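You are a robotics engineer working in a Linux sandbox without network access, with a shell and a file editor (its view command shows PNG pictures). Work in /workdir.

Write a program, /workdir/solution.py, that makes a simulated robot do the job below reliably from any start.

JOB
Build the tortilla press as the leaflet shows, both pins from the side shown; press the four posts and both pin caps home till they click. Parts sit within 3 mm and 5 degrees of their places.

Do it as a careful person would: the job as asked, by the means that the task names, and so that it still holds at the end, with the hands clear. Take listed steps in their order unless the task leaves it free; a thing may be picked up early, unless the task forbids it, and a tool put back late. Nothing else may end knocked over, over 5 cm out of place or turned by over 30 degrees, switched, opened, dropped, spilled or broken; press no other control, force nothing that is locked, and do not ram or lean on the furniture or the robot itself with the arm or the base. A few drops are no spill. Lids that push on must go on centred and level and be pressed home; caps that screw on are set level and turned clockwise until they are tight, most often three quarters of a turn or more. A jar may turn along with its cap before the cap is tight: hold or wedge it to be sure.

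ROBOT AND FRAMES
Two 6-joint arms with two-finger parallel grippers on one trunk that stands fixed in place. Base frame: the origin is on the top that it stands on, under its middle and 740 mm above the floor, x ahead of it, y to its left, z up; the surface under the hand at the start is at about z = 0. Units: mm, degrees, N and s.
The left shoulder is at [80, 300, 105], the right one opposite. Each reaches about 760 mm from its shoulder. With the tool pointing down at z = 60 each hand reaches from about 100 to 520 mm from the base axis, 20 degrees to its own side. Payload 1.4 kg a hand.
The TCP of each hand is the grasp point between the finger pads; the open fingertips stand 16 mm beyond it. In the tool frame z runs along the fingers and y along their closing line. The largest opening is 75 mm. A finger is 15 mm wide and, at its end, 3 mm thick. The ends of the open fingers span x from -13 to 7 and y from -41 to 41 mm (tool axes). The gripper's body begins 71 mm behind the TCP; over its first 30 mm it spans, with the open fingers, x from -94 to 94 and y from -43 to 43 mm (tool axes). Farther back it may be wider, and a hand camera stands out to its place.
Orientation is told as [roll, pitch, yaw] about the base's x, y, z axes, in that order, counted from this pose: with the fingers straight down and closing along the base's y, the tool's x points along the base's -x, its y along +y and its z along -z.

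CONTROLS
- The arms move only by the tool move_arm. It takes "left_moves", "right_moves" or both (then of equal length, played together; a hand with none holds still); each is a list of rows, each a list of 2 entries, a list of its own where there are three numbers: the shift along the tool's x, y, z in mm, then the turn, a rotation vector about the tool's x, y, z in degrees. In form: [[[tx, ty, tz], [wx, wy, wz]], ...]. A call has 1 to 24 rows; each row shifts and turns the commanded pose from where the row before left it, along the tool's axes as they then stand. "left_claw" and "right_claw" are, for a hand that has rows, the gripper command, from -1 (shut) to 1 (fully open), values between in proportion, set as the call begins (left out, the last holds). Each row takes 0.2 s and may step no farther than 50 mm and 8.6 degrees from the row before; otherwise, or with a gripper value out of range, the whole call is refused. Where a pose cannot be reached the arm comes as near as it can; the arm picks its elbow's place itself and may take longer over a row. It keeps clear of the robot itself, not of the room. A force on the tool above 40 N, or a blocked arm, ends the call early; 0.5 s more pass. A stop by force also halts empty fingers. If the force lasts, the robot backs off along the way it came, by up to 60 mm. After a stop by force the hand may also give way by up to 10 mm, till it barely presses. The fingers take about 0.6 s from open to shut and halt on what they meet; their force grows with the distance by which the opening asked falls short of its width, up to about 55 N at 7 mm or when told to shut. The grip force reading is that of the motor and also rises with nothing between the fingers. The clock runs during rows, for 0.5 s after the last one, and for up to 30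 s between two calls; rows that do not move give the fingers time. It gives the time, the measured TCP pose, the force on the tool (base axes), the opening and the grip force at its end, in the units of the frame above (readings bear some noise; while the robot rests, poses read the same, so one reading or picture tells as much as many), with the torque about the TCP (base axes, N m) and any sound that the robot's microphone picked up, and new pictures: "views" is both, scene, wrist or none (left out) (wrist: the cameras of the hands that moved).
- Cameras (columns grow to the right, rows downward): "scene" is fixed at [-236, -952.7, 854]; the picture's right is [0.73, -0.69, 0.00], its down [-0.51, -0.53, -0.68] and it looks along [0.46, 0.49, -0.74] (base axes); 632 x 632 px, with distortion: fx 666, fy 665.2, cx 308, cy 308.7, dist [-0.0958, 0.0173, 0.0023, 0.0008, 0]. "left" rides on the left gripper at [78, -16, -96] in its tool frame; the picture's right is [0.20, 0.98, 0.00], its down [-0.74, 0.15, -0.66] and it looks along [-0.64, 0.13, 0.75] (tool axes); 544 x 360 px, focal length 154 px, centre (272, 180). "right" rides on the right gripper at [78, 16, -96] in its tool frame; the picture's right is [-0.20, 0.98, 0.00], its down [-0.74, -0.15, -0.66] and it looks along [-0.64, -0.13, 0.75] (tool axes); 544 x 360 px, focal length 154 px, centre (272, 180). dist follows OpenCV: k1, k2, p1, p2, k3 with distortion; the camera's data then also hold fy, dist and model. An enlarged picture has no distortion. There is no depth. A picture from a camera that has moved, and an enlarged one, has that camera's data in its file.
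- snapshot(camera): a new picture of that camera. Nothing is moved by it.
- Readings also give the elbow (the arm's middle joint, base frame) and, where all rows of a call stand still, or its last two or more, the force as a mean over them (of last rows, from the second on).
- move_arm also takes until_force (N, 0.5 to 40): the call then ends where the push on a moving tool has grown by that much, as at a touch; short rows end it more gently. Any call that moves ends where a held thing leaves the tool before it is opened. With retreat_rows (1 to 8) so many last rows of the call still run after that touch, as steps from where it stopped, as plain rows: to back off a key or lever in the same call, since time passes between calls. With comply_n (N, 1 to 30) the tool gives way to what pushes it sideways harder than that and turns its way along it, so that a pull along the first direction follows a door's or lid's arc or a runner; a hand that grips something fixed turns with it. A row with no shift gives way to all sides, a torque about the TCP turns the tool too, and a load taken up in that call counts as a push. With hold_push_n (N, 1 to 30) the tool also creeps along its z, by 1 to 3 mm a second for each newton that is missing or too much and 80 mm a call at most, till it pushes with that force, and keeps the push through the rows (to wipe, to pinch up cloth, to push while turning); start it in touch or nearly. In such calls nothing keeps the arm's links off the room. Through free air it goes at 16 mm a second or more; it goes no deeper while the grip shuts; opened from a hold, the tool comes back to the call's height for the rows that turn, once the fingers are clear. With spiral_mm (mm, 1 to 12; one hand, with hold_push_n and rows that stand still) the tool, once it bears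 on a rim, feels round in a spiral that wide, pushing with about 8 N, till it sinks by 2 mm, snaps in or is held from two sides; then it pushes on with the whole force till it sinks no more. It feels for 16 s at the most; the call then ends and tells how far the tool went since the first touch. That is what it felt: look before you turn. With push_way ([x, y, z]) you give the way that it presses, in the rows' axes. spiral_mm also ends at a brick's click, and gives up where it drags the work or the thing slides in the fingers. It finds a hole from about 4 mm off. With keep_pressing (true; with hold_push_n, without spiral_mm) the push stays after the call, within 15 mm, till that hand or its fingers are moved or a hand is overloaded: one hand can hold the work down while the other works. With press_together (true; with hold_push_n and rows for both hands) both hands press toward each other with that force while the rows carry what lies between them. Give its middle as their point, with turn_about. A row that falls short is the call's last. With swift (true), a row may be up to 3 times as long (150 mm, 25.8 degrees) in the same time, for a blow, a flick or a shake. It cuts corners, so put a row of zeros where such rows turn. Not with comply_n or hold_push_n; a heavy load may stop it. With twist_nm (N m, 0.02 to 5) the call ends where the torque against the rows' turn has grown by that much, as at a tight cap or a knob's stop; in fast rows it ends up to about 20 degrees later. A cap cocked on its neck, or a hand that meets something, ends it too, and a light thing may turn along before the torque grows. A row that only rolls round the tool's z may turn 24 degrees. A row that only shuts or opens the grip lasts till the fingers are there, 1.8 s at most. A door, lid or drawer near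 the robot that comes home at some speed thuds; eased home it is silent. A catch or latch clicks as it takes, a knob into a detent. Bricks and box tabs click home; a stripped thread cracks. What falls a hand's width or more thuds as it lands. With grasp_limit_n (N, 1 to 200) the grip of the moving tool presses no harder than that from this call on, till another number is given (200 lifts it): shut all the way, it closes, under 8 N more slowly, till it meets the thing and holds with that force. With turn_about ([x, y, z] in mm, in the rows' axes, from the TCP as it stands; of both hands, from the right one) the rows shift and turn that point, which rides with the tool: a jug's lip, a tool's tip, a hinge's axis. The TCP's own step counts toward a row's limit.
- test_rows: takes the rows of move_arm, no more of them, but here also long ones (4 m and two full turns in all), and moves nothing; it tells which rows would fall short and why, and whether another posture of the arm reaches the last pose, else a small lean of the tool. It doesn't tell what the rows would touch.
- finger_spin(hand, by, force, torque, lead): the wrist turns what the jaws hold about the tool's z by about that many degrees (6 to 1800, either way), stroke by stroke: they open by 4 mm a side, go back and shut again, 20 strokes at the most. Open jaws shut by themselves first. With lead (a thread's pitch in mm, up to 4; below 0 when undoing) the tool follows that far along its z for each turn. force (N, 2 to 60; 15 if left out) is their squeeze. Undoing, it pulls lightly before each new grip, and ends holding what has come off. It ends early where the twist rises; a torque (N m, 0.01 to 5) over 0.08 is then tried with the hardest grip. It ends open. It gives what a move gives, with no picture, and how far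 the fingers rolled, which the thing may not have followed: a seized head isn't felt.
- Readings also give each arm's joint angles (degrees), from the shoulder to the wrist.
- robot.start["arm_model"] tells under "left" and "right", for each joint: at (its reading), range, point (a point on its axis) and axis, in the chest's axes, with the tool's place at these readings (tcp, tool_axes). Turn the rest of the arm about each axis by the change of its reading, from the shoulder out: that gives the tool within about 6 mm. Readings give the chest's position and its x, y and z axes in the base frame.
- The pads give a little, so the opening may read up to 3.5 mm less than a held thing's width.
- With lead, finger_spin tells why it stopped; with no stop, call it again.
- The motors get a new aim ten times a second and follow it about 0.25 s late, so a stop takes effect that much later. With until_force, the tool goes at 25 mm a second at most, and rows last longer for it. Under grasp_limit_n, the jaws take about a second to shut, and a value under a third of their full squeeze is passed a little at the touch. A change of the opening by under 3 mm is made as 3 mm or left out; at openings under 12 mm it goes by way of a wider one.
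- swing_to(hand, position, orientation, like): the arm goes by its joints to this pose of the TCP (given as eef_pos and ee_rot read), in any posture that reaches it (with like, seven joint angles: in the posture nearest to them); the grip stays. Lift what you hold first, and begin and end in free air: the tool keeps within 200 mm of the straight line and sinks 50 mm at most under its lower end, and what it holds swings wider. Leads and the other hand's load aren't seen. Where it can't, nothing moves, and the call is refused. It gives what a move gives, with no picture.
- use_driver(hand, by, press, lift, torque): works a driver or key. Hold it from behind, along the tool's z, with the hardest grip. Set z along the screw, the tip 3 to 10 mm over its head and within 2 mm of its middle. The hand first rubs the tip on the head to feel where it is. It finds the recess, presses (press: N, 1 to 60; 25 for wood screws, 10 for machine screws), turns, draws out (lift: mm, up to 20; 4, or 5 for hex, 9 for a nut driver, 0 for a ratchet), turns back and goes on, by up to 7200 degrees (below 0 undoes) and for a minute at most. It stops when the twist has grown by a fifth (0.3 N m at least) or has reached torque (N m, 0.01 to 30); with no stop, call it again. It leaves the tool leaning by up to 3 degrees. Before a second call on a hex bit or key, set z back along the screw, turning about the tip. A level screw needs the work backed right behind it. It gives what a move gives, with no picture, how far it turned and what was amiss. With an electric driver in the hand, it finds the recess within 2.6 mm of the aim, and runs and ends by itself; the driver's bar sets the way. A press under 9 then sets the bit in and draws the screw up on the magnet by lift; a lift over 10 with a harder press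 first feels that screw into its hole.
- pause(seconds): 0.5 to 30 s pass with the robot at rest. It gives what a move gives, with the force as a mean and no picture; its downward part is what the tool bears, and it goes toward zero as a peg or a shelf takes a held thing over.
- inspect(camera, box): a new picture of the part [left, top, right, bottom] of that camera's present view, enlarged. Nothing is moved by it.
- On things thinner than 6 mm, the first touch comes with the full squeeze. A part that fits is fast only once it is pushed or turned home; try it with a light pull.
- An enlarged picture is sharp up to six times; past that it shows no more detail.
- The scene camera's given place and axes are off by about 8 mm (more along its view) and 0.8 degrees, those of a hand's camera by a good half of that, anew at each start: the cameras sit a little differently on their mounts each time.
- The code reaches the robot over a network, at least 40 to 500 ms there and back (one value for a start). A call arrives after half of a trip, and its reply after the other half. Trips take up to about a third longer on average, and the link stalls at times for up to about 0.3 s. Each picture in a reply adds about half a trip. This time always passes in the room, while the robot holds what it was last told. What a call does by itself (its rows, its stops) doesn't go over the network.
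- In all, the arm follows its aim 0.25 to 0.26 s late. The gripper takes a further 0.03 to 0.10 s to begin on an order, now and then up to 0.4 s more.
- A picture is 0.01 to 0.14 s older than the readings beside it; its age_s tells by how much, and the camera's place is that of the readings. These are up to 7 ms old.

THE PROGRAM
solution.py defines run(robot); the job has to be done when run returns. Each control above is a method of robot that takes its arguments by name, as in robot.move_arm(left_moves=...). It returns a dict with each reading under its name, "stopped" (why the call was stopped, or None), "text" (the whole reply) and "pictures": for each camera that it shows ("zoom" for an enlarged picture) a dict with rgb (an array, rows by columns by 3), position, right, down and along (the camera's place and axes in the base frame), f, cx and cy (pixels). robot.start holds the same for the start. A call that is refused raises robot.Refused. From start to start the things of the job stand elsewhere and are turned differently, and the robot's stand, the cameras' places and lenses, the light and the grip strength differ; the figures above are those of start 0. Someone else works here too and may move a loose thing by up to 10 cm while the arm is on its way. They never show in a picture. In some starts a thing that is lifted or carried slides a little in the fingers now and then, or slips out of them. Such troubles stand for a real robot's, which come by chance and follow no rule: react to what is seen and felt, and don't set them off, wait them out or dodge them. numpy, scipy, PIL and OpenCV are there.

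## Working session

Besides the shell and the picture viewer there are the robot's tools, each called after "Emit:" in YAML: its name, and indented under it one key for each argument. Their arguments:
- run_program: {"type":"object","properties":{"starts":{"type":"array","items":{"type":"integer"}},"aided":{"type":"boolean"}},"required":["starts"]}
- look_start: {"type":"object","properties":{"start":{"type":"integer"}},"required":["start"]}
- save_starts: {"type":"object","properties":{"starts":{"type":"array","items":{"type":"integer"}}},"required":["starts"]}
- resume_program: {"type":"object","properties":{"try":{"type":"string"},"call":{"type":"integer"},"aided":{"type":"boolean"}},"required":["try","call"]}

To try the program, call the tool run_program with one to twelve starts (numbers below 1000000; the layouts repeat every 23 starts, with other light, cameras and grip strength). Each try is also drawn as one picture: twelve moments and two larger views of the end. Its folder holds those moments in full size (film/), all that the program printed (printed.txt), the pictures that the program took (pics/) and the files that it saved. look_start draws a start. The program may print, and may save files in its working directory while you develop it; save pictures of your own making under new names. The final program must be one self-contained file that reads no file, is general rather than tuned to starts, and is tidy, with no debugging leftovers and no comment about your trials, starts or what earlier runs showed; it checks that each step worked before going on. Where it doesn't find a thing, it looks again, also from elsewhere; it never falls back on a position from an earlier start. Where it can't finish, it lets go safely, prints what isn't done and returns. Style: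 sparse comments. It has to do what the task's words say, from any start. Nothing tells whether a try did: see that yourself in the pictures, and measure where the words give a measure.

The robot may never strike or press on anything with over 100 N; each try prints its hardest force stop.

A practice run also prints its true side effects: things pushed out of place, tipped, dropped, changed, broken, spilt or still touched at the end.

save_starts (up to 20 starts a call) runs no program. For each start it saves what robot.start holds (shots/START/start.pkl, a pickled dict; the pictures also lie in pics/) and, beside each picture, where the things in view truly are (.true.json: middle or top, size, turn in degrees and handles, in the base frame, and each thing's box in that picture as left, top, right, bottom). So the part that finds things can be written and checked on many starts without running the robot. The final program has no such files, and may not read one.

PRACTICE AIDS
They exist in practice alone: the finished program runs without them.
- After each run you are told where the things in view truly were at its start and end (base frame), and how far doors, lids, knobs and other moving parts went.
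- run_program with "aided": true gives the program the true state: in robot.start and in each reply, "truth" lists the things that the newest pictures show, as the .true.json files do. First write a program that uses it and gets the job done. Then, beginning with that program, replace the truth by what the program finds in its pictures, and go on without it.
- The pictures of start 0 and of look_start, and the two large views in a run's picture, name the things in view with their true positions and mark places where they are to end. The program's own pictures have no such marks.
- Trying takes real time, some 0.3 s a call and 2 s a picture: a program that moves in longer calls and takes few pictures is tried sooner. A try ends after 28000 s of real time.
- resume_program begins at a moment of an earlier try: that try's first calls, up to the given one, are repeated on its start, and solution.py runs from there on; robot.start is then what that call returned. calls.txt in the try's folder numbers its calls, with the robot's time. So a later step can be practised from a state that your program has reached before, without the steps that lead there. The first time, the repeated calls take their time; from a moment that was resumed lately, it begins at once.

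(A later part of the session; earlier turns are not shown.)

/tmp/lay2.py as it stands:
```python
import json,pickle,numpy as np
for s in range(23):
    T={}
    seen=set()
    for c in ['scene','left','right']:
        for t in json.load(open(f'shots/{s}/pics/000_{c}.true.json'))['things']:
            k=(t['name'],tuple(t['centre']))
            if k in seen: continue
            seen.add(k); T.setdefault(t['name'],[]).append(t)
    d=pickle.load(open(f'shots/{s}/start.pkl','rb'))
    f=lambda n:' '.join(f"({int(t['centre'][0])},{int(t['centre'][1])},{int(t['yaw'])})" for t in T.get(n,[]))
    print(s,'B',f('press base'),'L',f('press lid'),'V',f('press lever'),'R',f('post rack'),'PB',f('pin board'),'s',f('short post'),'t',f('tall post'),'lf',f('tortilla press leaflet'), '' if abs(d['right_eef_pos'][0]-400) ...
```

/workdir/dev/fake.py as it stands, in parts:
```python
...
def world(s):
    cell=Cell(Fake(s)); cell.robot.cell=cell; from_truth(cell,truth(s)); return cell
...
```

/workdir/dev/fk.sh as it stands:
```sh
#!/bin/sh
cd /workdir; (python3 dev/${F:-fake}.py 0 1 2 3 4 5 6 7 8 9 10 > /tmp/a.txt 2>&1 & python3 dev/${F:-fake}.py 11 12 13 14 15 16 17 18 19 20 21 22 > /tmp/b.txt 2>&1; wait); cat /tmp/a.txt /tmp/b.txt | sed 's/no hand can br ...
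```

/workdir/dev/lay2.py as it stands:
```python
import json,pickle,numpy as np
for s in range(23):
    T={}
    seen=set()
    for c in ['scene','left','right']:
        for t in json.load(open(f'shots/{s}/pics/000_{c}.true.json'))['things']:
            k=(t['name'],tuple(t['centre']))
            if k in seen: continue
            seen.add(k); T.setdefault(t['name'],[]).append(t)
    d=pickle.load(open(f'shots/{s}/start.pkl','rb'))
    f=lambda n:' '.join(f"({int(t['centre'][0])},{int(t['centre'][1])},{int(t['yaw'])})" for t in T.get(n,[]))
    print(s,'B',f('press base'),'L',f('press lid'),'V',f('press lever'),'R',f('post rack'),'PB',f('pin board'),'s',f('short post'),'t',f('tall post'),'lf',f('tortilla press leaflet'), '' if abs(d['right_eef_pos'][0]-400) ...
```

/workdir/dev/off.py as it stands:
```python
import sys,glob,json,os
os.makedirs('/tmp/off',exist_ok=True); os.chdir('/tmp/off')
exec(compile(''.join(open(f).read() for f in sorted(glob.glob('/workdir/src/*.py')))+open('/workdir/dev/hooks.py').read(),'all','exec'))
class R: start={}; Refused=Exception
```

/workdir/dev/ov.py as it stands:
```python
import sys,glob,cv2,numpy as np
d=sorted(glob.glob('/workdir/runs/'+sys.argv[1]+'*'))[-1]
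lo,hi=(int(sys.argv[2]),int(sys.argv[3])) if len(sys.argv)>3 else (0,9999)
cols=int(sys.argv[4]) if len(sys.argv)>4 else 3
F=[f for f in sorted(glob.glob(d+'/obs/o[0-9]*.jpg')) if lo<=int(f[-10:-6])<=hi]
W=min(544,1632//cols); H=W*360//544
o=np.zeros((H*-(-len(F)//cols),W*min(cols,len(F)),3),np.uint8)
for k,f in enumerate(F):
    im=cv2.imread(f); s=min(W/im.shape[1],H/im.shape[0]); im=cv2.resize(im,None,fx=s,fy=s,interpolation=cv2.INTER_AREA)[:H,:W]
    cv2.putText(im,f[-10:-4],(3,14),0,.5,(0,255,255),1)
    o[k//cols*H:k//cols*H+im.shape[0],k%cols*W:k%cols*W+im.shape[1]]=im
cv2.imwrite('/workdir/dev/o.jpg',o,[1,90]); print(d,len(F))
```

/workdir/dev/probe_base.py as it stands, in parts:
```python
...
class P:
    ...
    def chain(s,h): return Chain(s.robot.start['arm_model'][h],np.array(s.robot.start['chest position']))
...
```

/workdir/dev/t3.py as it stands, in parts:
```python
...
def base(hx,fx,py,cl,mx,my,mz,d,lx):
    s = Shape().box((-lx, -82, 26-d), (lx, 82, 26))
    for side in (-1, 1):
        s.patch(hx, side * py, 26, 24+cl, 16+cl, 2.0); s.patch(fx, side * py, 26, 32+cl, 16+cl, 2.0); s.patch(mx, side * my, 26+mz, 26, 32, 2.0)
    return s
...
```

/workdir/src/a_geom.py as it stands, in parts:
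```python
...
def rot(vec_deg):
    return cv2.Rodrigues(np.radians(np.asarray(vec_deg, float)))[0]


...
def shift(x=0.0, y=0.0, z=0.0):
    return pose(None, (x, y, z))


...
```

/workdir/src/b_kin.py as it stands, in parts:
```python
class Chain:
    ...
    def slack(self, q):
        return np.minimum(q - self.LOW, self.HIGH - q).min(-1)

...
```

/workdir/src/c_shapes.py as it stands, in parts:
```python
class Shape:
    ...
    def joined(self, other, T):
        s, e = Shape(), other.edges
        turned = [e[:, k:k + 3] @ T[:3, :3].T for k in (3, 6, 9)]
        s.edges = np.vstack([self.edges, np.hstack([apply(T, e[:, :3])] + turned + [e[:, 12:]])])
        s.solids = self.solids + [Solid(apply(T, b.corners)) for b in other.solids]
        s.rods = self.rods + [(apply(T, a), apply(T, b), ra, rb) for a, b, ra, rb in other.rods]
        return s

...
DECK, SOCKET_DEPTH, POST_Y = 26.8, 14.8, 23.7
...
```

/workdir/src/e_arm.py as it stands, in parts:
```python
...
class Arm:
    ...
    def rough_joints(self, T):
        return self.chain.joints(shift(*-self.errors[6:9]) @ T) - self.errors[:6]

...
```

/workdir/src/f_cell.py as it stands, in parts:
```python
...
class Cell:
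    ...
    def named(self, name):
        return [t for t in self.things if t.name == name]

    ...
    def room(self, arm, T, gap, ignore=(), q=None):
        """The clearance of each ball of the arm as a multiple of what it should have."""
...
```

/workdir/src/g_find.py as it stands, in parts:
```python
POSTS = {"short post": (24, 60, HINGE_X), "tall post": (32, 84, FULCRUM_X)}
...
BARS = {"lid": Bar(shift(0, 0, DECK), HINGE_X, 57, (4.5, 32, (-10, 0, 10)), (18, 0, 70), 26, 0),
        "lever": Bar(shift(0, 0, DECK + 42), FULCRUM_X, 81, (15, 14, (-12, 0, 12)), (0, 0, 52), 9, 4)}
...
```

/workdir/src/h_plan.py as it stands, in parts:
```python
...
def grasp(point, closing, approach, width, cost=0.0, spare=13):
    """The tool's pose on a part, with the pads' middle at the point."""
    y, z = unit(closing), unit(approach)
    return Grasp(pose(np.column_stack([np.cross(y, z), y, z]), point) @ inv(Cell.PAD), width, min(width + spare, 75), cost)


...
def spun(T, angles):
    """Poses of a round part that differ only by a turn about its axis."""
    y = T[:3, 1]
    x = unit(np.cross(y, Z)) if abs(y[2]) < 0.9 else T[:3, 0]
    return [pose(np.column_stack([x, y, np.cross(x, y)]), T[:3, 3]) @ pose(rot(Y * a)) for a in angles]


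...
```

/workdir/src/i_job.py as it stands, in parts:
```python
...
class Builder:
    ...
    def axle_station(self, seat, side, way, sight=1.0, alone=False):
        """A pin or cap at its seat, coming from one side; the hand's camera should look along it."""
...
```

View /workdir/dev/o.jpg

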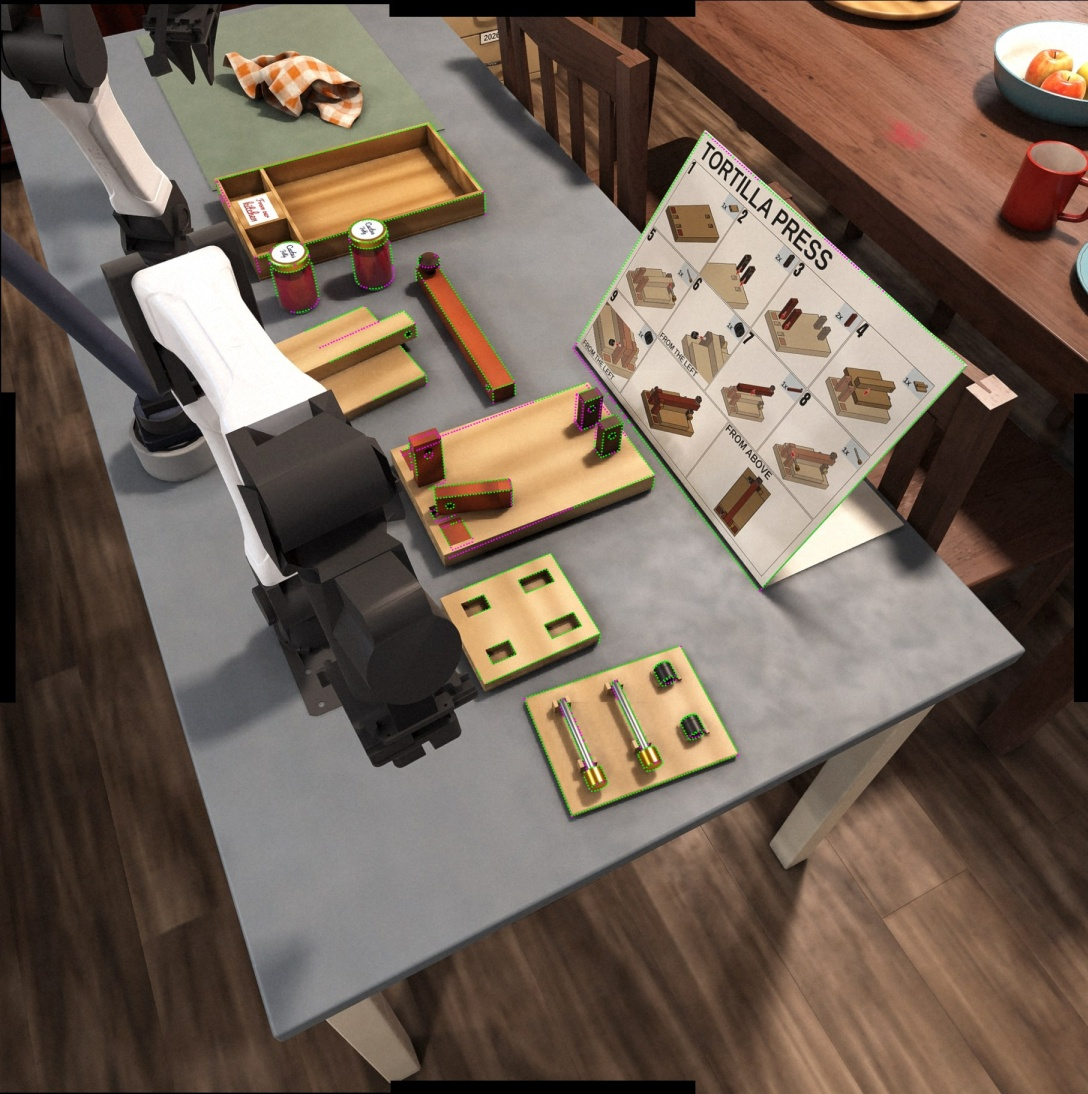

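```bash
cd /workdir; for s in 49 59 61; do echo == $s; grep -n -B6 -A3 TROUBLE runs/025_start$s/log.txt | sed 's/array//g; s/  */ /g' | cut -c1-330; done
```

```text
== 49
178-[140] mv l 24 t 314.4 [141.2, -227.5, 71.9] F [-0.3, -2.7, 1.2] gap 37.4 {'left_claw': -0.01} ['left hand out of reach, approached as far as the arm can: row 24 (row 24: the arm would meet the other arm; short by 13.0 mm and 5.0 degrees)']
179-[141] mv l 1 t 315.4 [141.1, -227.4, 71.7] F [0.0, -1.0, 0.4] gap 37.4 {'left_claw': -0.01} ['left hand out of reach, approached as far as the arm can: row 1 (row 1: the arm would meet the other arm; short by 7.0 mm and 2.0 degrees)']
180-[142] obs l ['0.93 short post'] short post: [-1.2 3.8 4.7 -0.7 0. -0.1]
181-[143] mv l 4 t 316.9 [141.1, -227.4, 71.6] F [-0.7, -0.7, 1.2] gap 37.4 ['left hand out of reach, approached as far as the arm can: row 1 (row 1: the arm would meet the other arm; short by 6.0 mm and 2.0 degrees)']
182-[144] mv l 4 t 317.9 [141.1, -227.4, 71.6] F [0.2, 0.1, 1.3] gap 37.4 ['left hand out of reach, approached as far as the arm can: row 1 (row 1: the arm would meet the other arm; short by 6.0 mm and 2.0 degrees)']
183-[145] mv l 4 t 319.0 [141.1, -227.4, 71.5] F [0.2, 0.5, -0.1] gap 37.4 ['left hand out of reach, approached as far as the arm can: row 1 (row 1: the arm would meet the other arm; short by 6.0 mm and 2.0 degrees)']
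184:[145] TROUBLE the left hand does not get to its aim ['attempt:2126', 'g:2330', 'fit_post:1840', 'fetch:1825', 'pick:1753', 'settle:766']
185-[146] mv l 5 t 320.8 [141.5, -228.4, 117.5] F [-1.9, 7.5, -2.0] gap 37.4 
186-[147] mv l 24 t 326.5 [204.1, 490.6, 188.9] F [2.4, 1.1, 2.5] gap 37.4 
187-[148] mv l 1 t 327.5 [193.7, 491.1, 186.8] F [0.7, 0.1, 1.9] gap 37.4 
--
189-[148] plan short post 27.5 0.5s | r w60/71 tilt -17>-17 to [344. 28. 47.] | r w24/37 tilt 37>-53 to [320. 69. 81.] | l w24/37 tilt 7>7 to [448. 52. 70.]
190-[149] mv r 12 t 331.4 [145.9, -238.5, 69.7] F [1.6, 0.2, 1.1] gap 71.4 {'right_claw': 0.89} ["right hand out of reach, approached as far as the arm can: row 11 (row 11: the arm would meet the robot's body; short by 3.0 mm and 0.0 degrees)"]
191-[150] obs r ['0.93 short post'] short post: [-1.9 0.6 -3. 0.2 0.5 0. ]
192-[151] mv r 5 t 332.9 [146.1, -238.5, 69.2] F [0.4, 0.9, 1.9] gap 71.2 ["right hand out of reach, approached as far as the arm can: row 1 (row 1: the arm would meet the robot's body; short by 5.0 mm and 0.0 degrees)"]
193-[152] mv r 4 t 333.9 [146.0, -238.7, 69.2] F [1.3, -0.4, 1.9] gap 71.2 ["right hand out of reach, approached as far as the arm can: row 1 (row 1: the arm would meet the robot's body; short by 8.0 mm and 1.0 degrees)"]
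194-[153] mv r 4 t 335.0 [146.0, -238.8, 69.2] F [2.0, 0.6, 1.2] gap 71.2 ["right hand out of reach, approached as far as the arm can: row 1 (row 1: the arm would meet the robot's body; short by 8.0 mm and 1.0 degrees)"]
195:[153] TROUBLE the right hand does not get to its aim ['attempt:2126', 'g:2330', 'fit_post:1840', 'fetch:1825', 'pick:1754', 'settle:766']
196-[154] mv r 5 t 336.8 [146.3, -238.4, 112.3] F [-0.4, -1.6, -2.3] gap 71.4 
197-[155] mv r 11 t 339.9 [238.6, -555.8, 199.2] F [-1.2, 3.6, -3.1] gap 71.4 
198-[155] checkpoint fit_post
--
365-[297] mv l 4 t 586.4 [277.8, 300.0, 61.8] F [0.3, -0.6, 0.9] gap 45.4 
366-[298] obs l ['0.91 lid'] lid: [-0. 0. 0.2 0.1 0. 0.1]
367-[299] mv l 1 t 587.9 [277.9, 299.7, 57.9] F [-0.9, 0.1, 1.3] gap 45.4 
368-[300] mv l 4 t 589.4 [277.8, 299.5, 39.8] F [0.0, -0.4, 1.0] gap 45.4 
369-[301] mv l 2 t 590.9 [277.7, 300.1, 39.2] F [3.0, -0.7, 3.7] gap 29.8 {'left_claw': -1.0} 
370-[302] mv l 5 t 592.8 [277.6, 300.3, 75.2] F [-1.1, 0.0, -2.0] gap 0.0 stopped in row 5 (left hand): the held thing left the tool; the commanded pose is now the measured one ['stopped in row 5 (left hand): the held thing left the tool; the commanded pose is now the measured one']
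371:[302] TROUBLE the lid is not seen where it was expected ['attempt:2126', 'g:2330', 'lay:1963', 'fetch:1825', 'pick:1766', 'check_grip:1704']
372-[303] mv l 5 t 594.5 [277.7, 299.5, 118.6] F [-0.2, 0.6, -2.9] gap 0.0 
373-[304] mv l 15 t 598.4 [193.0, 490.2, 190.3] F [2.0, 0.3, 0.7] gap 0.0 
374-[304] checkpoint lay
== 59
== 61
264-[214] mv r 11 t 414.7 [312.1, -186.7, 149.1] F [4.0, 0.2, 1.1] gap 45.2 {'right_claw': 0.2} 
265-[215] obs r ['0.96 tall post'] base: [-0.2 2.3 -0.2 0.4 0.1 -0. ] tall post: [ 1.1 -2.4 -0.6 -0.3 -0.4 -0.1]
266-[216] mv r 4 t 416.9 [313.9, -186.2, 127.5] F [2.3, 1.0, 1.5] gap 45.2 
267-[217] mv r 4 t 418.5 [314.7, -186.4, 109.9] F [-0.2, 0.4, 2.0] gap 45.2 
268-[218] mv r 2 t 420.4 [314.7, -186.1, 109.5] F [-2.2, -1.6, -0.4] gap 31.2 {'right_claw': -1.0} 
269-[219] mv r 5 t 421.9 [315.3, -186.1, 146.2] F [0.5, -0.5, -3.2] gap 0.0 stopped in row 5 (right hand): the held thing left the tool; the commanded pose is now the measured one ['stopped in row 5 (right hand): the held thing left the tool; the commanded pose is now the measured one']
270:[219] TROUBLE the tall post is not seen where it was expected ['attempt:2126', 'g:2330', 'fit_post:1840', 'fetch:1825', 'pick:1766', 'check_grip:1704']
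271-[220] mv r 5 t 423.7 [315.9, -186.1, 191.1] F [-2.5, -0.8, -2.8] gap 0.0 
272-[221] mv r 16 t 427.8 [194.0, -489.9, 191.5] F [0.0, 1.1, 0.3] gap 0.0 
273-[221] checkpoint fit_post
--
283-[230] mv r 24 t 445.9 [313.1, -197.5, 149.9] F [0.4, 0.2, 1.4] gap 31.4 
284-[231] mv r 1 t 446.9 [312.8, -197.8, 140.8] F [-0.1, 1.3, 1.8] gap 31.4 
285-[232] obs r ['0.90 base'] base: [-1.2 -0.7 -1. -0.2 0.4 -0.4] tall post: [-0.7 0.9 -0.1 0.1 0.7 0.3]
286-[233] mv r 5 t 449.4 [315.2, -193.1, 131.2] F [-2.1, -3.2, 11.4] gap 31.4 
287-[234] mv r 4 t 450.9 [316.3, -193.5, 129.5] F [-0.2, -0.8, 17.2] gap 31.2 
288-[235] mv r 4 t 452.6 [315.6, -193.4, 127.4] F [2.0, 1.1, 19.4] gap 31.2 
289:[235] TROUBLE the right hand does not get to its aim ['attempt:2126', 'g:2330', 'fit_post:1840', 'fetch:1829', 'put_down:1790', 'steer:1769', 'settle:766']
290-[236] mv r 6 t 454.6 [315.9, -188.9, 136.7] F [-1.4, 0.8, 2.4] gap 31.2 
291-[237] mv r 24 t 460.4 [409.0, -307.5, 64.0] F [0.5, -0.1, 1.9] gap 31.2 
292-[238] mv r 1 t 461.4 [408.4, -307.7, 54.9] F [1.4, 1.2, 0.4] gap 31.2 
```

```bash
cd /workdir; awk '{n=substr($1,2)+0} n>=200&&n<=275' runs/025_start61/log.txt | sed 's/array//g; s/  */ /g' | cut -c1-200; python3 dev/ov.py 025_start61 222 262 3
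```

```text
[200] mv r 24 t 390.2 [345.8, -205.5, 117.1] F [-0.1, -0.5, 1.2] gap 45.2 {'right_claw': 0.2} 
[201] mv r 3 t 391.6 [352.1, -211.0, 89.3] F [-0.2, 0.7, 1.9] gap 45.2 {'right_claw': 0.2} 
[202] obs r ['0.95 tall post'] base: [-2.2 -2.1 -2.6 -0.4 0.8 -0.2] tall post: [-2.2 -2.2 1. -0. -0.3 -0.8]
[203] mv r 4 t 393.7 [352.0, -211.5, 64.3] F [-0.9, 0.3, 2.0] gap 45.2 
[204] mv r 4 t 395.3 [352.5, -212.2, 46.2] F [0.7, 0.8, 0.6] gap 45.2 
[205] mv r 2 t 396.7 [352.2, -211.9, 45.8] F [0.0, 0.4, 0.0] gap 31.2 {'right_claw': -1.0} 
[206] mv r 5 t 398.5 [352.9, -212.3, 82.5] F [-0.3, 0.4, -2.2] gap 31.2 
[207] mv r 20 t 403.4 [309.0, -194.7, 140.8] F [1.8, -0.9, 2.0] gap 31.2 
[208] obs r ['0.89 base'] base: [-3.7 2.5 0.4 0.5 0.5 0.4] tall post: [ 0.1 -0.1 0. 0.3 -0.1 0.2]
[209] mv r 5 t 405.8 [306.6, -193.6, 110.5] F [1.2, 0.8, 2.3] gap 31.2 
[210] obs r ['0.86 tall post'] base: [-0.1 -1.3 0.2 -0. 0.2 0. ] tall post: [ 0. -0.2 -0. -0.4 -0.1 0. ]
[211] mv r 5 t 408.1 [308.4, -193.9, 104.4] F [-1.5, -0.2, 2.2] gap 31.2 
[212] mv r 2 t 409.7 [308.5, -193.8, 103.3] F [0.4, 0.4, 1.7] gap 45.2 {'right_claw': 0.2} 
[213] mv r 5 t 411.5 [309.5, -193.8, 143.9] F [-0.9, 0.5, -1.9] gap 45.2 
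[213] plan tall post 7.8 0.0s | r w32/45 tilt -7>-8 to [ 247. -106. 94.]
[214] mv r 11 t 414.7 [312.1, -186.7, 149.1] F [4.0, 0.2, 1.1] gap 45.2 {'right_claw': 0.2} 
[215] obs r ['0.96 tall post'] base: [-0.2 2.3 -0.2 0.4 0.1 -0. ] tall post: [ 1.1 -2.4 -0.6 -0.3 -0.4 -0.1]
[216] mv r 4 t 416.9 [313.9, -186.2, 127.5] F [2.3, 1.0, 1.5] gap 45.2 
[217] mv r 4 t 418.5 [314.7, -186.4, 109.9] F [-0.2, 0.4, 2.0] gap 45.2 
[218] mv r 2 t 420.4 [314.7, -186.1, 109.5] F [-2.2, -1.6, -0.4] gap 31.2 {'right_claw': -1.0} 
[219] mv r 5 t 421.9 [315.3, -186.1, 146.2] F [0.5, -0.5, -3.2] gap 0.0 stopped in row 5 (right hand): the held thing left the tool; the commanded pose is now the measured one ['stopped in row 5 (righ
[219] TROUBLE the tall post is not seen where it was expected ['attempt:2126', 'g:2330', 'fit_post:1840', 'fetch:1825', 'pick:1766', 'check_grip:1704']
[220] mv r 5 t 423.7 [315.9, -186.1, 191.1] F [-2.5, -0.8, -2.8] gap 0.0 
[221] mv r 16 t 427.8 [194.0, -489.9, 191.5] F [0.0, 1.1, 0.3] gap 0.0 
[221] checkpoint fit_post
[221] plan tall post 17.2 0.1s | r w32/45 tilt -30>60 to [ 327. -190. 105.] | r w32/45 tilt -8>-8 to [ 248. -106. 94.]
[222] mv r 15 t 431.9 [414.0, -301.6, 60.1] F [-4.1, 0.6, -1.8] gap 44.6 {'right_claw': 0.2} 
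[223] obs r ['0.97 tall post'] tall post: [-3.5 -3.3 -1.5 -0.1 1. -0.5]
[224] mv r 3 t 433.9 [413.3, -298.9, 39.3] F [-1.6, -0.7, 0.9] gap 44.6 
[225] obs r ['0.98 tall post'] tall post: [ 0.5 0.3 0.7 -0. -0.1 0.1]
[226] mv r 1 t 435.4 [413.8, -299.9, 36.3] F [-0.2, 0.7, 1.2] gap 44.6 
[227] mv r 4 t 437.0 [414.0, -299.2, 17.8] F [1.2, -0.3, 1.8] gap 44.6 
[228] mv r 2 t 438.4 [414.1, -297.8, 17.7] F [3.5, -1.4, 0.3] gap 31.4 {'right_claw': -1.0} 
[229] mv r 5 t 440.2 [414.4, -297.4, 52.9] F [0.5, 0.2, -2.9] gap 31.4 
[230] mv r 24 t 445.9 [313.1, -197.5, 149.9] F [0.4, 0.2, 1.4] gap 31.4 
[231] mv r 1 t 446.9 [312.8, -197.8, 140.8] F [-0.1, 1.3, 1.8] gap 31.4 
[232] obs r ['0.90 base'] base: [-1.2 -0.7 -1. -0.2 0.4 -0.4] tall post: [-0.7 0.9 -0.1 0.1 0.7 0.3]
[233] mv r 5 t 449.4 [315.2, -193.1, 131.2] F [-2.1, -3.2, 11.4] gap 31.4 
[234] mv r 4 t 450.9 [316.3, -193.5, 129.5] F [-0.2, -0.8, 17.2] gap 31.2 
[235] mv r 4 t 452.6 [315.6, -193.4, 127.4] F [2.0, 1.1, 19.4] gap 31.2 
[235] TROUBLE the right hand does not get to its aim ['attempt:2126', 'g:2330', 'fit_post:1840', 'fetch:1829', 'put_down:1790', 'steer:1769', 'settle:766']
[236] mv r 6 t 454.6 [315.9, -188.9, 136.7] F [-1.4, 0.8, 2.4] gap 31.2 
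[237] mv r 24 t 460.4 [409.0, -307.5, 64.0] F [0.5, -0.1, 1.9] gap 31.2 
[238] mv r 1 t 461.4 [408.4, -307.7, 54.9] F [1.4, 1.2, 0.4] gap 31.2 
[239] mv r 4 t 463.0 [416.1, -300.3, 28.8] F [0.2, -0.1, 2.4] gap 31.2 
[240] mv r 5 t 464.7 [416.2, -300.2, 19.0] F [-0.8, -0.7, 0.4] gap 31.2 
[241] mv r 2 t 466.1 [417.2, -300.0, 19.2] F [-3.3, 0.5, 0.0] gap 45.2 {'right_claw': 0.2} 
[242] mv r 5 t 467.9 [418.9, -300.5, 56.3] F [0.5, -0.4, -2.2] gap 45.2 
[243] mv r 5 t 469.7 [420.3, -301.3, 99.3] F [-0.1, 0.5, -1.3] gap 45.2 
[244] mv r 15 t 473.5 [196.1, -492.3, 190.6] F [0.8, 0.8, -2.2] gap 45.2 
[244] checkpoint fit_post
[250] sight tall post 1.02 0.73 1 [ 281. -159. 35.]
[250] sight tall post 0.83 1.00 1 [ 458. -264. 8.]
[250] examined (1215, 1409) 2s [('tall post', 281, -159), ('tall post', 458, -264)]
[250] plan tall post 17.0 0.1s | r w32/45 tilt 30>-60 to [ 320. -133. 104.] | r w32/45 tilt -7>-7 to [ 248. -106. 94.]
[251] mv r 24 t 484.1 [263.4, -184.8, 92.3] F [-0.2, -2.1, -0.9] gap 45.2 {'right_claw': 0.2} 
[252] mv r 4 t 485.7 [239.1, -149.4, 84.8] F [-0.3, 0.0, 2.2] gap 45.2 {'right_claw': 0.2} 
[253] obs r ['0.95 base'] base: [-2.5 2.7 0.2 0.7 0.6 0.2] tall post: [ 1. 0.1 3.3 -0.8 1. -0.2]
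[254] mv r 3 t 487.7 [236.7, -149.2, 69.2] F [0.4, 2.2, 0.5] gap 45.2 
[255] obs r ['0.95 base'] base: [-0.5 0.4 0.1 0.1 0.1 0. ] tall post: [-0.1 -0. 0.5 -0.2 0. -0. ]
[256] mv r 1 t 489.2 [236.3, -149.2, 65.6] F [0.3, 0.0, 0.3] gap 45.2 
[257] mv r 4 t 490.8 [236.4, -148.1, 47.8] F [-0.3, 0.4, 2.3] gap 45.2 
[258] mv r 2 t 492.2 [236.4, -148.0, 46.8] F [-0.5, 0.9, 2.9] gap 31.2 {'right_claw': -1.0} 
[259] mv r 5 t 493.9 [236.9, -147.5, 83.2] F [0.6, -0.3, -2.4] gap 31.2 
[260] mv r 22 t 499.3 [307.7, -138.0, 145.4] F [0.5, -0.1, 2.8] gap 31.2 
[261] obs r ['0.84 base'] base: [-1.8 2. -1.3 0.4 0.7 -0.1] tall post: [ 1. -0. 0. 0.4 -0.8 0.3]
[262] mv r 5 t 501.6 [307.7, -137.9, 110.8] F [1.6, 0.1, 1.3] gap 31.2 
[263] obs r ['0.88 base'] base: [-0.3 0.3 0.1 0.1 0.1 0.1] tall post: [-0.1 -0.3 -0. -0.1 0.1 0. ]
[264] mv r 5 t 504.0 [307.8, -137.6, 104.2] F [-0.7, -0.8, 2.3] gap 31.2 
[265] mv r 2 t 505.4 [308.4, -137.7, 103.4] F [1.0, 0.6, 1.4] gap 45.2 {'right_claw': 0.2} 
[266] mv r 5 t 507.1 [308.8, -137.2, 143.6] F [0.0, 0.6, -1.5] gap 45.2 
[266] plan tall post 7.8 0.0s | r w32/45 tilt -7>-7 to [ 248. -106. 94.]
[267] mv r 10 t 510.2 [312.2, -130.7, 150.8] F [2.6, 0.5, 2.1] gap 45.2 {'right_claw': 0.2} 
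[268] obs r ['0.94 base'] base: [-0.5 0.9 -0.7 0.2 0.2 0.1] tall post: [ 0.4 -0.7 -0.6 -0.2 -0.3 -0.3]
[269] mv r 4 t 512.4 [312.7, -131.1, 127.3] F [2.4, 2.3, 1.3] gap 45.2 
[270] mv r 4 t 514.0 [313.0, -131.1, 109.3] F [1.6, 1.7, 0.9] gap 45.2 
[271] mv r 2 t 515.3 [313.8, -131.3, 109.4] F [-1.9, -0.1, -0.1] gap 31.2 {'right_claw': -1.0} 
[272] mv r 5 t 517.1 [314.3, -131.0, 147.0] F [-2.5, -1.3, -3.1] gap 31.2 
[273] mv r 7 t 519.3 [235.9, -111.4, 139.2] F [0.8, 0.1, -0.5] gap 31.2 
[274] obs r ['0.97 base'] base: [-1.4 2.2 0.8 0.2 0.2 -0.1] tall post: [-1. -0.4 -0.5 0.2 0.6 0.1]
[275] mv r 6 t 521.9 [235.3, -110.5, 115.7] F [0.1, 1.7, 0.6] gap 31.2 
/workdir/runs/025_start61 7
```

View /workdir/dev/o.jpg

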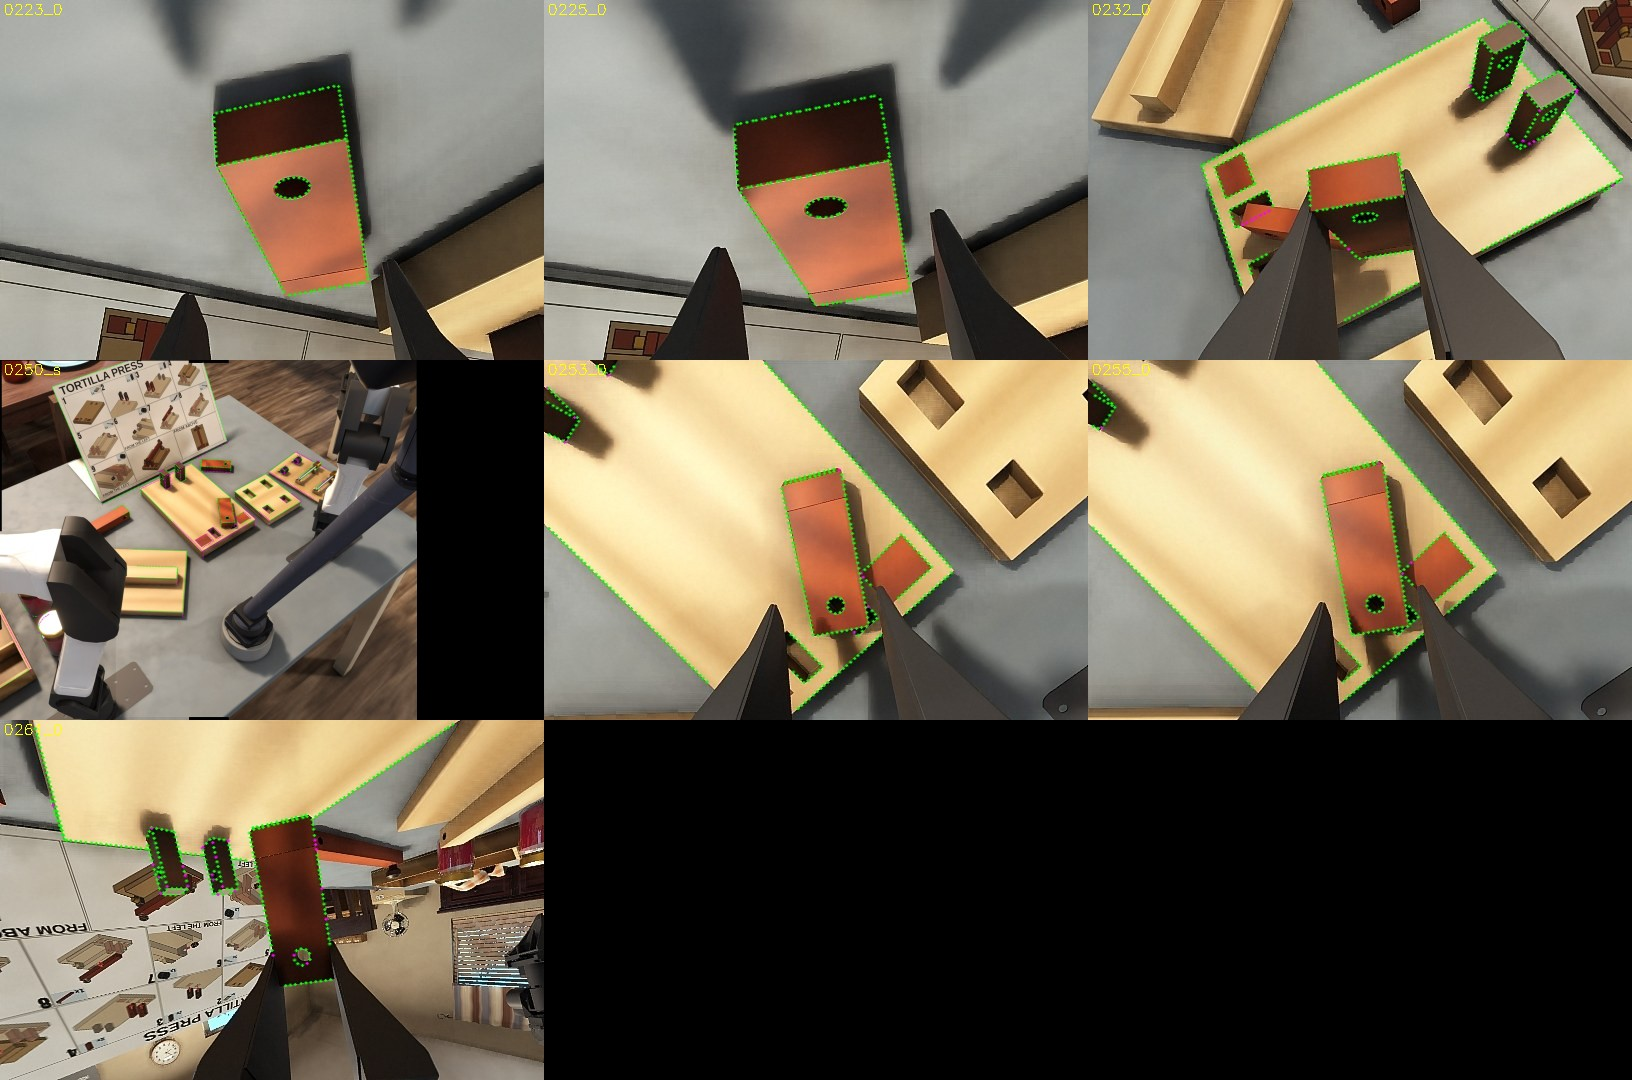

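```bash
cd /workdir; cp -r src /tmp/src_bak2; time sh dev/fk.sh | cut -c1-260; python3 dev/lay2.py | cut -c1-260
```

```text
0 [ 289. -369.] [55, -115] 5s lid 7 r-5>-5 | pin 14 r-16>-5 | cap !!NOPLAN | lever 7 r-5>-5 | pin 14 r-16>-5 | cap 19 r-30>0,l-45>-57!!the right hand finds no free way@<module>,fit_cap,travel
1 [345. -28.] [130, -55] 9s lid !!NOPLAN | pin 9 r15>10 | cap 17 r0>-15,l-40>-40 br-14 | lever 16 l10>10,l-20>-20 | pin 11 r16>5 | cap 17 r0>-15,l-40>-40 br10
2 [ 346. -217.] [55, -55] 8s lid 7 r-5>-5 | pin 12 r21>18 | cap 19 r0>0,l-45>-46 br-14 | lever 8 r-15>-15 | pin 12 r21>18 | cap 17 r0>0,l-40>-40 br-14
3 [345.  71.] [55, -70] 8s lid 14 l0>0,l-10>-10 | pin 8 r-15>-18 | cap 18 r0>-45,l-40>-40 br21 | lever 7 l-10>-10 | pin 8 r-10>-10 | cap 18 r0>-45,l-40>-40 br10
4 [340.  70.] [55, -115] 9s lid 7 l-10>-10 | pin 8 r-15>-18 | cap 18 r0>-30,l-40>-40 br21 | lever 7 l-10>-10 | pin 8 r-10>-10 | cap 18 r0>-30,l-40>-40 br10
5 [359.  68.] [55, -55] 9s lid 14 l0>0,l-10>-10 | pin 8 r-20>-22 | cap 18 r0>-45,l-40>-40 br21 | lever 7 l-15>-15 | pin 8 r-10>-10 | cap 18 r0>-45,l-40>-40 br10
6 [ 358. -328.] [55, -55] 4s lid 7 r-5>-5 | pin 13 r15>10 | cap !!NOPLAN | lever 7 r-5>-5 | pin 13 r15>0 | cap 18 r-15>0,l-40>-54 br-14
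7 [357.  23.] [55, -55] 8s lid 15 l0>0,l-15>-15 | pin 8 r-15>-18 | cap 17 r0>-30,l-40>-40 br21 | lever 8 l-15>-15 | pin 8 r-15>-15 | cap 17 r0>-30,l-40>-40 br10
8 [ 318. -221.] [55, -55] 7s lid 7 r-5>-5 | pin 12 r21>18 | cap 18 r0>0,l-40>-41 br-14 | lever 8 r-20>-20 | pin 12 r21>25 | cap 17 r0>0,l-40>-40 br-14
9 [343. -10.] [55, -55] 9s lid 11 l-15>-15 | pin 8 r15>10 | cap 17 r0>-15,l-40>-40 br-14 | lever 8 l-20>-20 | pin 9 r15>0 | cap 17 r0>-15,l-40>-40 br10
10 [340.  70.] [55, -55] 10s lid 7 l-10>-10 | pin 8 r-15>-18 | cap 18 r0>-30,l-40>-40 br21 | lever 7 l-10>-10 | pin 8 r-15>-15 | cap 18 r0>-30,l-40>-40 br10
11 [340.  70.] [55, -55] 8s lid 7 l-10>-10 | pin 8 r-15>-18 | cap 18 r0>-30,l-40>-40 br21 | lever 7 l-10>-10 | pin 8 r-10>-10 | cap 18 r0>-30,l-40>-40 br10
12 [ 340. -330.] [55, -130] 6s lid 7 r-5>-5 | pin 16 r-18>-14 | cap !!NOPLAN | lever 9 r-25>-25 | pin 15 r-18>-10 | cap 19 r-30>0,l-40>-54 br-14
13 [340.  70.] [55, -55] 9s lid 7 l-10>-10 | pin 8 r-15>-18 | cap 18 r0>-30,l-40>-40 br21 | lever 7 l-10>-10 | pin 8 r-10>-10 | cap 18 r0>-30,l-40>-40 br10
14 [297. -17.] [55, -55] 8s lid 8 l-15>-15 | pin 8 r15>0 | cap 17 r0>0,l-40>-40 br10 | lever 16 l-10>-10,l-15>-15 | pin 9 r15>0 | cap 17 r0>0,l-40>-40 br10
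15 [ 340. -130.] [55, -55] 8s lid 7 r-10>-10 | pin 11 r25>20 | cap 17 r0>0,l-40>-40 br-14 | lever 13 r-35>-35 | pin 11 r25>22 | cap 17 r0>0,l-40>-40 br10
16 [356.  81.] [130, -55] 9s lid 14 l0>0,l-10>-10 | pin 8 r-20>-22 | cap 18 r0>-45,l-40>-40 br21 | lever 7 l-10>-10 | pin 8 r-10>-10 | cap 18 r0>-45,l-40>-40 br10
17 [340.  20.] [55, -70] 8s lid 8 l-15>-15 | pin 8 r-10>-14 | cap 17 r0>-30,l-40>-40 br-14 | lever 8 l-15>-15 | pin 8 r-5>-5 | cap 17 r0>-30,l-40>-40 br10
18 [ 337. -238.] [55, -55] 7s lid 7 r-5>-5 | pin 12 r21>18 | cap 19 r0>0,l-45>-46 br-14 | lever 9 r-20>-20 | pin 12 r21>18 | cap 17 r0>0,l-40>-40 br-14
19 [340. -30.] [55, -55] 8s lid 8 l-20>-20 | pin 8 r15>10 | cap 17 r0>-15,l-40>-40 br-14 | lever 10 l-20>-20 | pin 9 r15>0 | cap 17 r0>-15,l-40>-40 br10
20 [ 328. -121.] [55, -55] 8s lid 7 r-10>-10 | pin 10 r16>5 | cap 17 r0>0,l-40>-40 br10 | lever 10 r-30>-30 | pin 11 r29>27 | cap 17 r0>0,l-40>-40 br10
21 [300.  93.] [130, -55] 15s lid 14 l0>0,l-5>-5 | pin 15 r0>4,l-11>-15 | cap 21 r0>0,r-55>-55 bl10 | lever 16 l-20>-20,l-5>-5 | pin 15 r0>4,l-11>-18 | cap 22 r0>-30,r-55>-55 bl-14
22 [334.  31.] [55, -55] 8s lid 14 l0>0,l-15>-15 | pin 8 r-15>-18 | cap 17 r0>-30,l-40>-40 br-14 | lever 7 l-15>-15 | pin 8 r-10>-10 | cap 17 r0>-30,l-40>-40 br10
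0 B (289,-369,-88) L (225,-131,58) V (389,-70,-2) R (205,-545,-90) PB  s (398,-738,159) (102,-501,-73) t (69,-693,-45) (402,-669,-1) lf (559,-427,-89) 
1 B (345,-28,-92) L (233,165,87) V (350,296,88) R (255,-195,-90) PB (252,-350,-79) s (157,-69,-125) (440,-227,37) t (84,-74,-108) (410,-376,179) lf (601,-72,-88) 
2 B (346,-217,-91) L (221,40,-82) V (384,34,-1) R (255,-395,-90) PB (300,-545,-96) s (70,-591,-46) (475,-356,54) t (385,-374,171) (461,-478,131) lf  [158.3, -538.5, 131.6]
3 B (345,71,-93) L (271,305,48) V (449,351,8) R (255,-95,-90) PB (369,-254,-101) s (134,-226,86) (157,-29,176) t (113,-94,174) (148,30,-12) lf (605,22,-92) 
4 B (340,70,-90) L (307,336,15) V (466,318,-1) R (255,-95,-90) PB (293,-262,-90) s (423,-159,-117) (125,-147,108) t (136,21,-161) (389,-65,-156) lf (599,78,-90) 
5 B (359,68,-91) L (251,283,99) V (456,343,9) R (255,-95,-90) PB (278,-243,-96) s (435,-125,-163) t (123,84,-141) (107,-52,117) lf (604,40,-90) 
6 B (358,-328,-92) L (189,-80,-98) V (417,-81,-7) R (255,-495,-90) PB (276,-650,-88) s (390,-463,-38) (57,-504,-103) t (452,-659,-51) (382,-532,-151) lf  [86.3, -642.5, 131.8]
7 B (357,23,-88) L (306,275,21) V (460,287,-4) R (255,-145,-90) PB (284,-302,-96) s (123,-159,92) (433,-241,130) t (91,-58,-74) (153,35,-58) lf (612,-12,-91) 
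8 B (318,-221,-93) L (226,31,-76) V (418,27,3) R (241,-385,-92) PB (285,-545,-90) s (92,-468,106) (472,-502,35) t (416,-374,-152) (153,-425,-97) lf  [70.2, -570.5, 127.0]
9 B (343,-10,-89) L (265,243,6) V (436,264,5) R (255,-195,-90) PB (211,-361,-94) s (446,-213,-118) (122,-121,44) t (154,17,124) (410,-145,145) lf  
10 B (340,70,-90) L (256,321,-169) V (474,344,-1) R (255,-95,-90) PB (299,-255,-89) s (406,209,151) (145,-96,77) t (53,-113,-40) (426,-90,-1) lf (605,139,-90) 
11 B (340,70,-90) L (340,326,3) V (460,320,0) R (255,-95,-90) PB (257,-234,-90) s (204,227,165) (145,151,138) t (391,-98,-81) (415,-209,-104) lf (597,43,-91) 
12 B (340,-330,-90) L (219,-107,-110) V (485,0,-23) R (255,-495,-90) PB (377,-664,-87) s (398,-541,22) (372,-467,-83) t (119,-603,111) (130,-427,103) lf  [86.1, -642.4, 131.9]
13 B (340,70,-90) L (290,314,-2) V (425,349,2) R (255,-95,-90) PB (240,-265,-85) s (155,196,-51) (126,-93,45) t (469,-247,-49) (139,40,-137) lf (595,33,-89) 
14 B (297,-17,-89) L (242,235,-91) V (502,240,25) R (258,-190,-90) PB (254,-361,-88) s (148,-226,109) (227,-257,-60) t (425,-280,59) (79,-86,-148) lf (596,-124,-90) 
15 B (340,-130,-90) L (239,98,-39) V (426,146,3) R (255,-295,-90) PB (255,-445,-82) s (441,-419,141) (142,-71,160) t (347,-296,78) (437,-273,48) lf  [158.2, -539.7, 131.1]
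16 B (356,81,-88) L (271,330,98) V (427,331,-4) R (255,-95,-90) PB (300,-249,-89) s (150,102,-82) (93,37,96) t (432,-87,-40) (354,-104,-93) lf (609,39,-89) 
17 B (340,20,-90) L (233,284,180) V (429,313,-22) R (255,-145,-90) PB (236,-287,-85) s (129,-12,64) (247,-385,-179) t (443,-154,173) (346,-109,-75) lf (609,40,-89) 
18 B (337,-238,-90) L (211,1,41) V (450,24,0) R (255,-395,-90) PB  s (136,-219,-25) (361,-406,104) t (49,-442,-35) (445,-374,39) lf (606,-229,-89) 
19 B (340,-30,-90) L (222,167,-96) V (451,214,8) R (255,-195,-90) PB (255,-345,-84) s (410,-176,-43) (340,-224,89) t (445,-346,1) (138,-69,78) lf  
20 B (328,-121,-92) L (201,89,-103) V (410,144,-11) R (255,-295,-90) PB (273,-440,-95) s (485,-395,-158) (124,-436,91) t (435,-270,133) (102,-165,114) lf  [158.7, -539.1, 131.1]
21 B (300,93,88) L (249,313,-105) V (557,275,-93) R (255,-95,-90) PB (288,-258,-92) s (415,-71,125) (127,-74,162) t (438,-284,159) (32,-140,163) lf (602,-84,-89) 
22 B (334,31,-91) L (272,244,98) V (425,298,-3) R (255,-145,-90) PB (348,-294,-90) s (392,-165,141) (117,-147,81) t (231,-351,-128) (147,11,-60) lf (602,53,-87) 
real	1m42.544s
user	3m0.694s
sys	0m4.777s
```

```bash
cd /workdir; cat > dev/q1.py <<'E'
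import sys; sys.argv=[sys.argv[0]]+sys.argv[1:]
A=sys.argv[1:]; sys.argv=sys.argv[:1]
exec(open('/workdir/dev/fake.py').read().split("if __name__")[0])
for s in map(int,A):
    cell=world(s); b=Builder(cell); b.base=cell.named('base')[0]
    for n,(w,h,x) in POSTS.items():
        for side,p in zip((1,-1),cell.named(n)): cell.things.remove(p); b.base.shape=b.base.shape.joined(p.shape,shift(x,side*POST_Y,12))
    cell.named('lid')[0].T=b.base.T@BARS['lid'].seat
    seat=shift(100,POST_Y+18,57); st=b.axle_station(seat,1,25); arm=cell.arms[0]
    print(s,'seat',(b.base.T@seat)[:3,3].round(), 'dist',np.linalg.norm((b.base.T@seat)[:2,3]-arm.chain.foot[:2]).round())
    for flip in (-1,1):
      for tilt in range(-80,81,5):
        g=grasp((0,3,2.2),flip*X,rot(X*tilt)@-Z,18,spare=11); out=[]
        for T in spun(b.base.T@seat,range(-40,41,10)):
            tool=T@g.T; qs=[arm.rough_joints(shift(*w)@tool) for w in (st.push,0*Z,*st.ways)]
            sl=min(arm.chain.slack(q) for q in qs)
            if sl>0:
                r=cell.room(arm,tool,29,cell.named('cap')); out.append(f"{sl:.0f}/e{qs[0][2]:.0f}/r{r[:24].min():.1f},{r[24:].min():.1f}@{r.argmin()}")
            else: out.append('-')
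        if set(out)!={'-'}: print(flip,tilt,*out)
E
python3 dev/q1.py 0 6 12
```

```text
0 seat [ 387. -324.   57.] dist 704.0
1 -80 45/e69/r0.7,-1.4@233 42/e66/r0.2,-1.7@233 39/e63/r0.3,-1.9@233 35/e59/r1.7,-1.9@233 30/e54/r2.5,-1.7@233 26/e50/r2.5,-1.3@233 20/e44/r2.5,-0.9@233 15/e39/r2.5,-0.2@233 8/e32/r2.5,0.5@233
1 -75 43/e67/r0.4,-1.6@233 39/e63/r0.1,-1.9@233 35/e59/r0.1,-1.8@233 29/e53/r1.4,-1.8@233 23/e47/r2.3,-1.5@233 16/e40/r2.3,-0.7@233 7/e31/r2.3,-0.1@233 - -
1 -70 40/e64/r0.5,-2.1@233 35/e59/r0.1,-2.2@233 29/e53/r-0.1,-2.2@233 22/e46/r1.2,-2.1@233 12/e36/r2.2,-1.5@233 - - - -
1 -65 36/e60/r0.7,-1.3@233 29/e53/r0.0,-1.4@233 21/e45/r-0.0,-1.3@233 9/e33/r1.1,-1.1@233 - - - - -
1 -60 29/e53/r0.9,-0.5@233 21/e45/r-0.0,-0.4@233 7/e31/r0.0,-0.3@233 - - - - - -
1 -55 21/e45/r1.0,0.1@37 7/e31/r-0.1,0.5@21 - - - - - - -
1 -50 7/e31/r0.9,0.3@37 - - - - - - - -
6 seat [ 459. -290.   57.] dist 712.0
1 -80 35/e61/r0.7,-1.4@233 32/e56/r0.2,-1.7@233 26/e50/r0.3,-1.9@233 19/e43/r1.7,-1.9@233 9/e33/r2.5,-1.7@233 - - - -
1 -75 36/e60/r0.4,-0.7@233 30/e54/r0.1,-0.9@233 22/e46/r0.1,-1.0@233 11/e35/r1.4,-0.9@233 - - - - -
1 -70 34/e58/r0.5,-0.0@37 26/e50/r0.1,0.0@233 15/e39/r-0.1,0.0@9 - - - - - -
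1 -65 31/e55/r0.7,-0.2@37 20/e44/r0.0,0.6@21 2/e26/r-0.0,1.0@9 - - - - - -
1 -60 26/e50/r0.9,-0.1@37 12/e36/r-0.0,0.8@21 - - - - - - -
1 -55 19/e43/r1.0,0.1@37 - - - - - - - -
1 -50 7/e31/r0.9,0.3@37 - - - - - - - -
12 seat [ 440. -288.   57.] dist 700.0
1 -80 39/e69/r0.7,-1.4@233 37/e65/r0.2,-1.7@233 34/e61/r0.3,-1.9@233 31/e55/r1.7,-1.9@233 25/e49/r2.5,-1.7@233 19/e43/r2.5,-1.3@233 10/e34/r2.5,-0.9@233 - -
1 -75 43/e67/r0.4,-0.7@233 39/e63/r0.1,-0.9@233 33/e57/r0.1,-1.0@233 26/e50/r1.4,-0.9@233 17/e41/r2.3,-0.7@233 5/e29/r2.3,-0.4@233 - - -
1 -70 41/e65/r0.5,-0.0@37 35/e59/r0.1,0.0@233 28/e52/r-0.1,0.0@9 18/e42/r1.2,0.1@233 1/e25/r2.2,0.3@233 - - - -
1 -65 38/e62/r0.7,-0.2@37 30/e54/r0.0,0.6@21 20/e44/r-0.0,1.0@9 3/e27/r1.1,1.1@9 - - - - -
1 -60 33/e57/r0.9,-0.1@37 23/e47/r-0.0,0.8@21 8/e32/r0.0,1.5@9 - - - - - -
1 -55 27/e51/r1.0,0.1@37 13/e37/r-0.1,1.1@21 - - - - - - -
1 -50 18/e42/r0.9,0.3@37 - - - - - - - -
1 -45 2/e26/r0.8,0.6@37 - - - - - - - -
```

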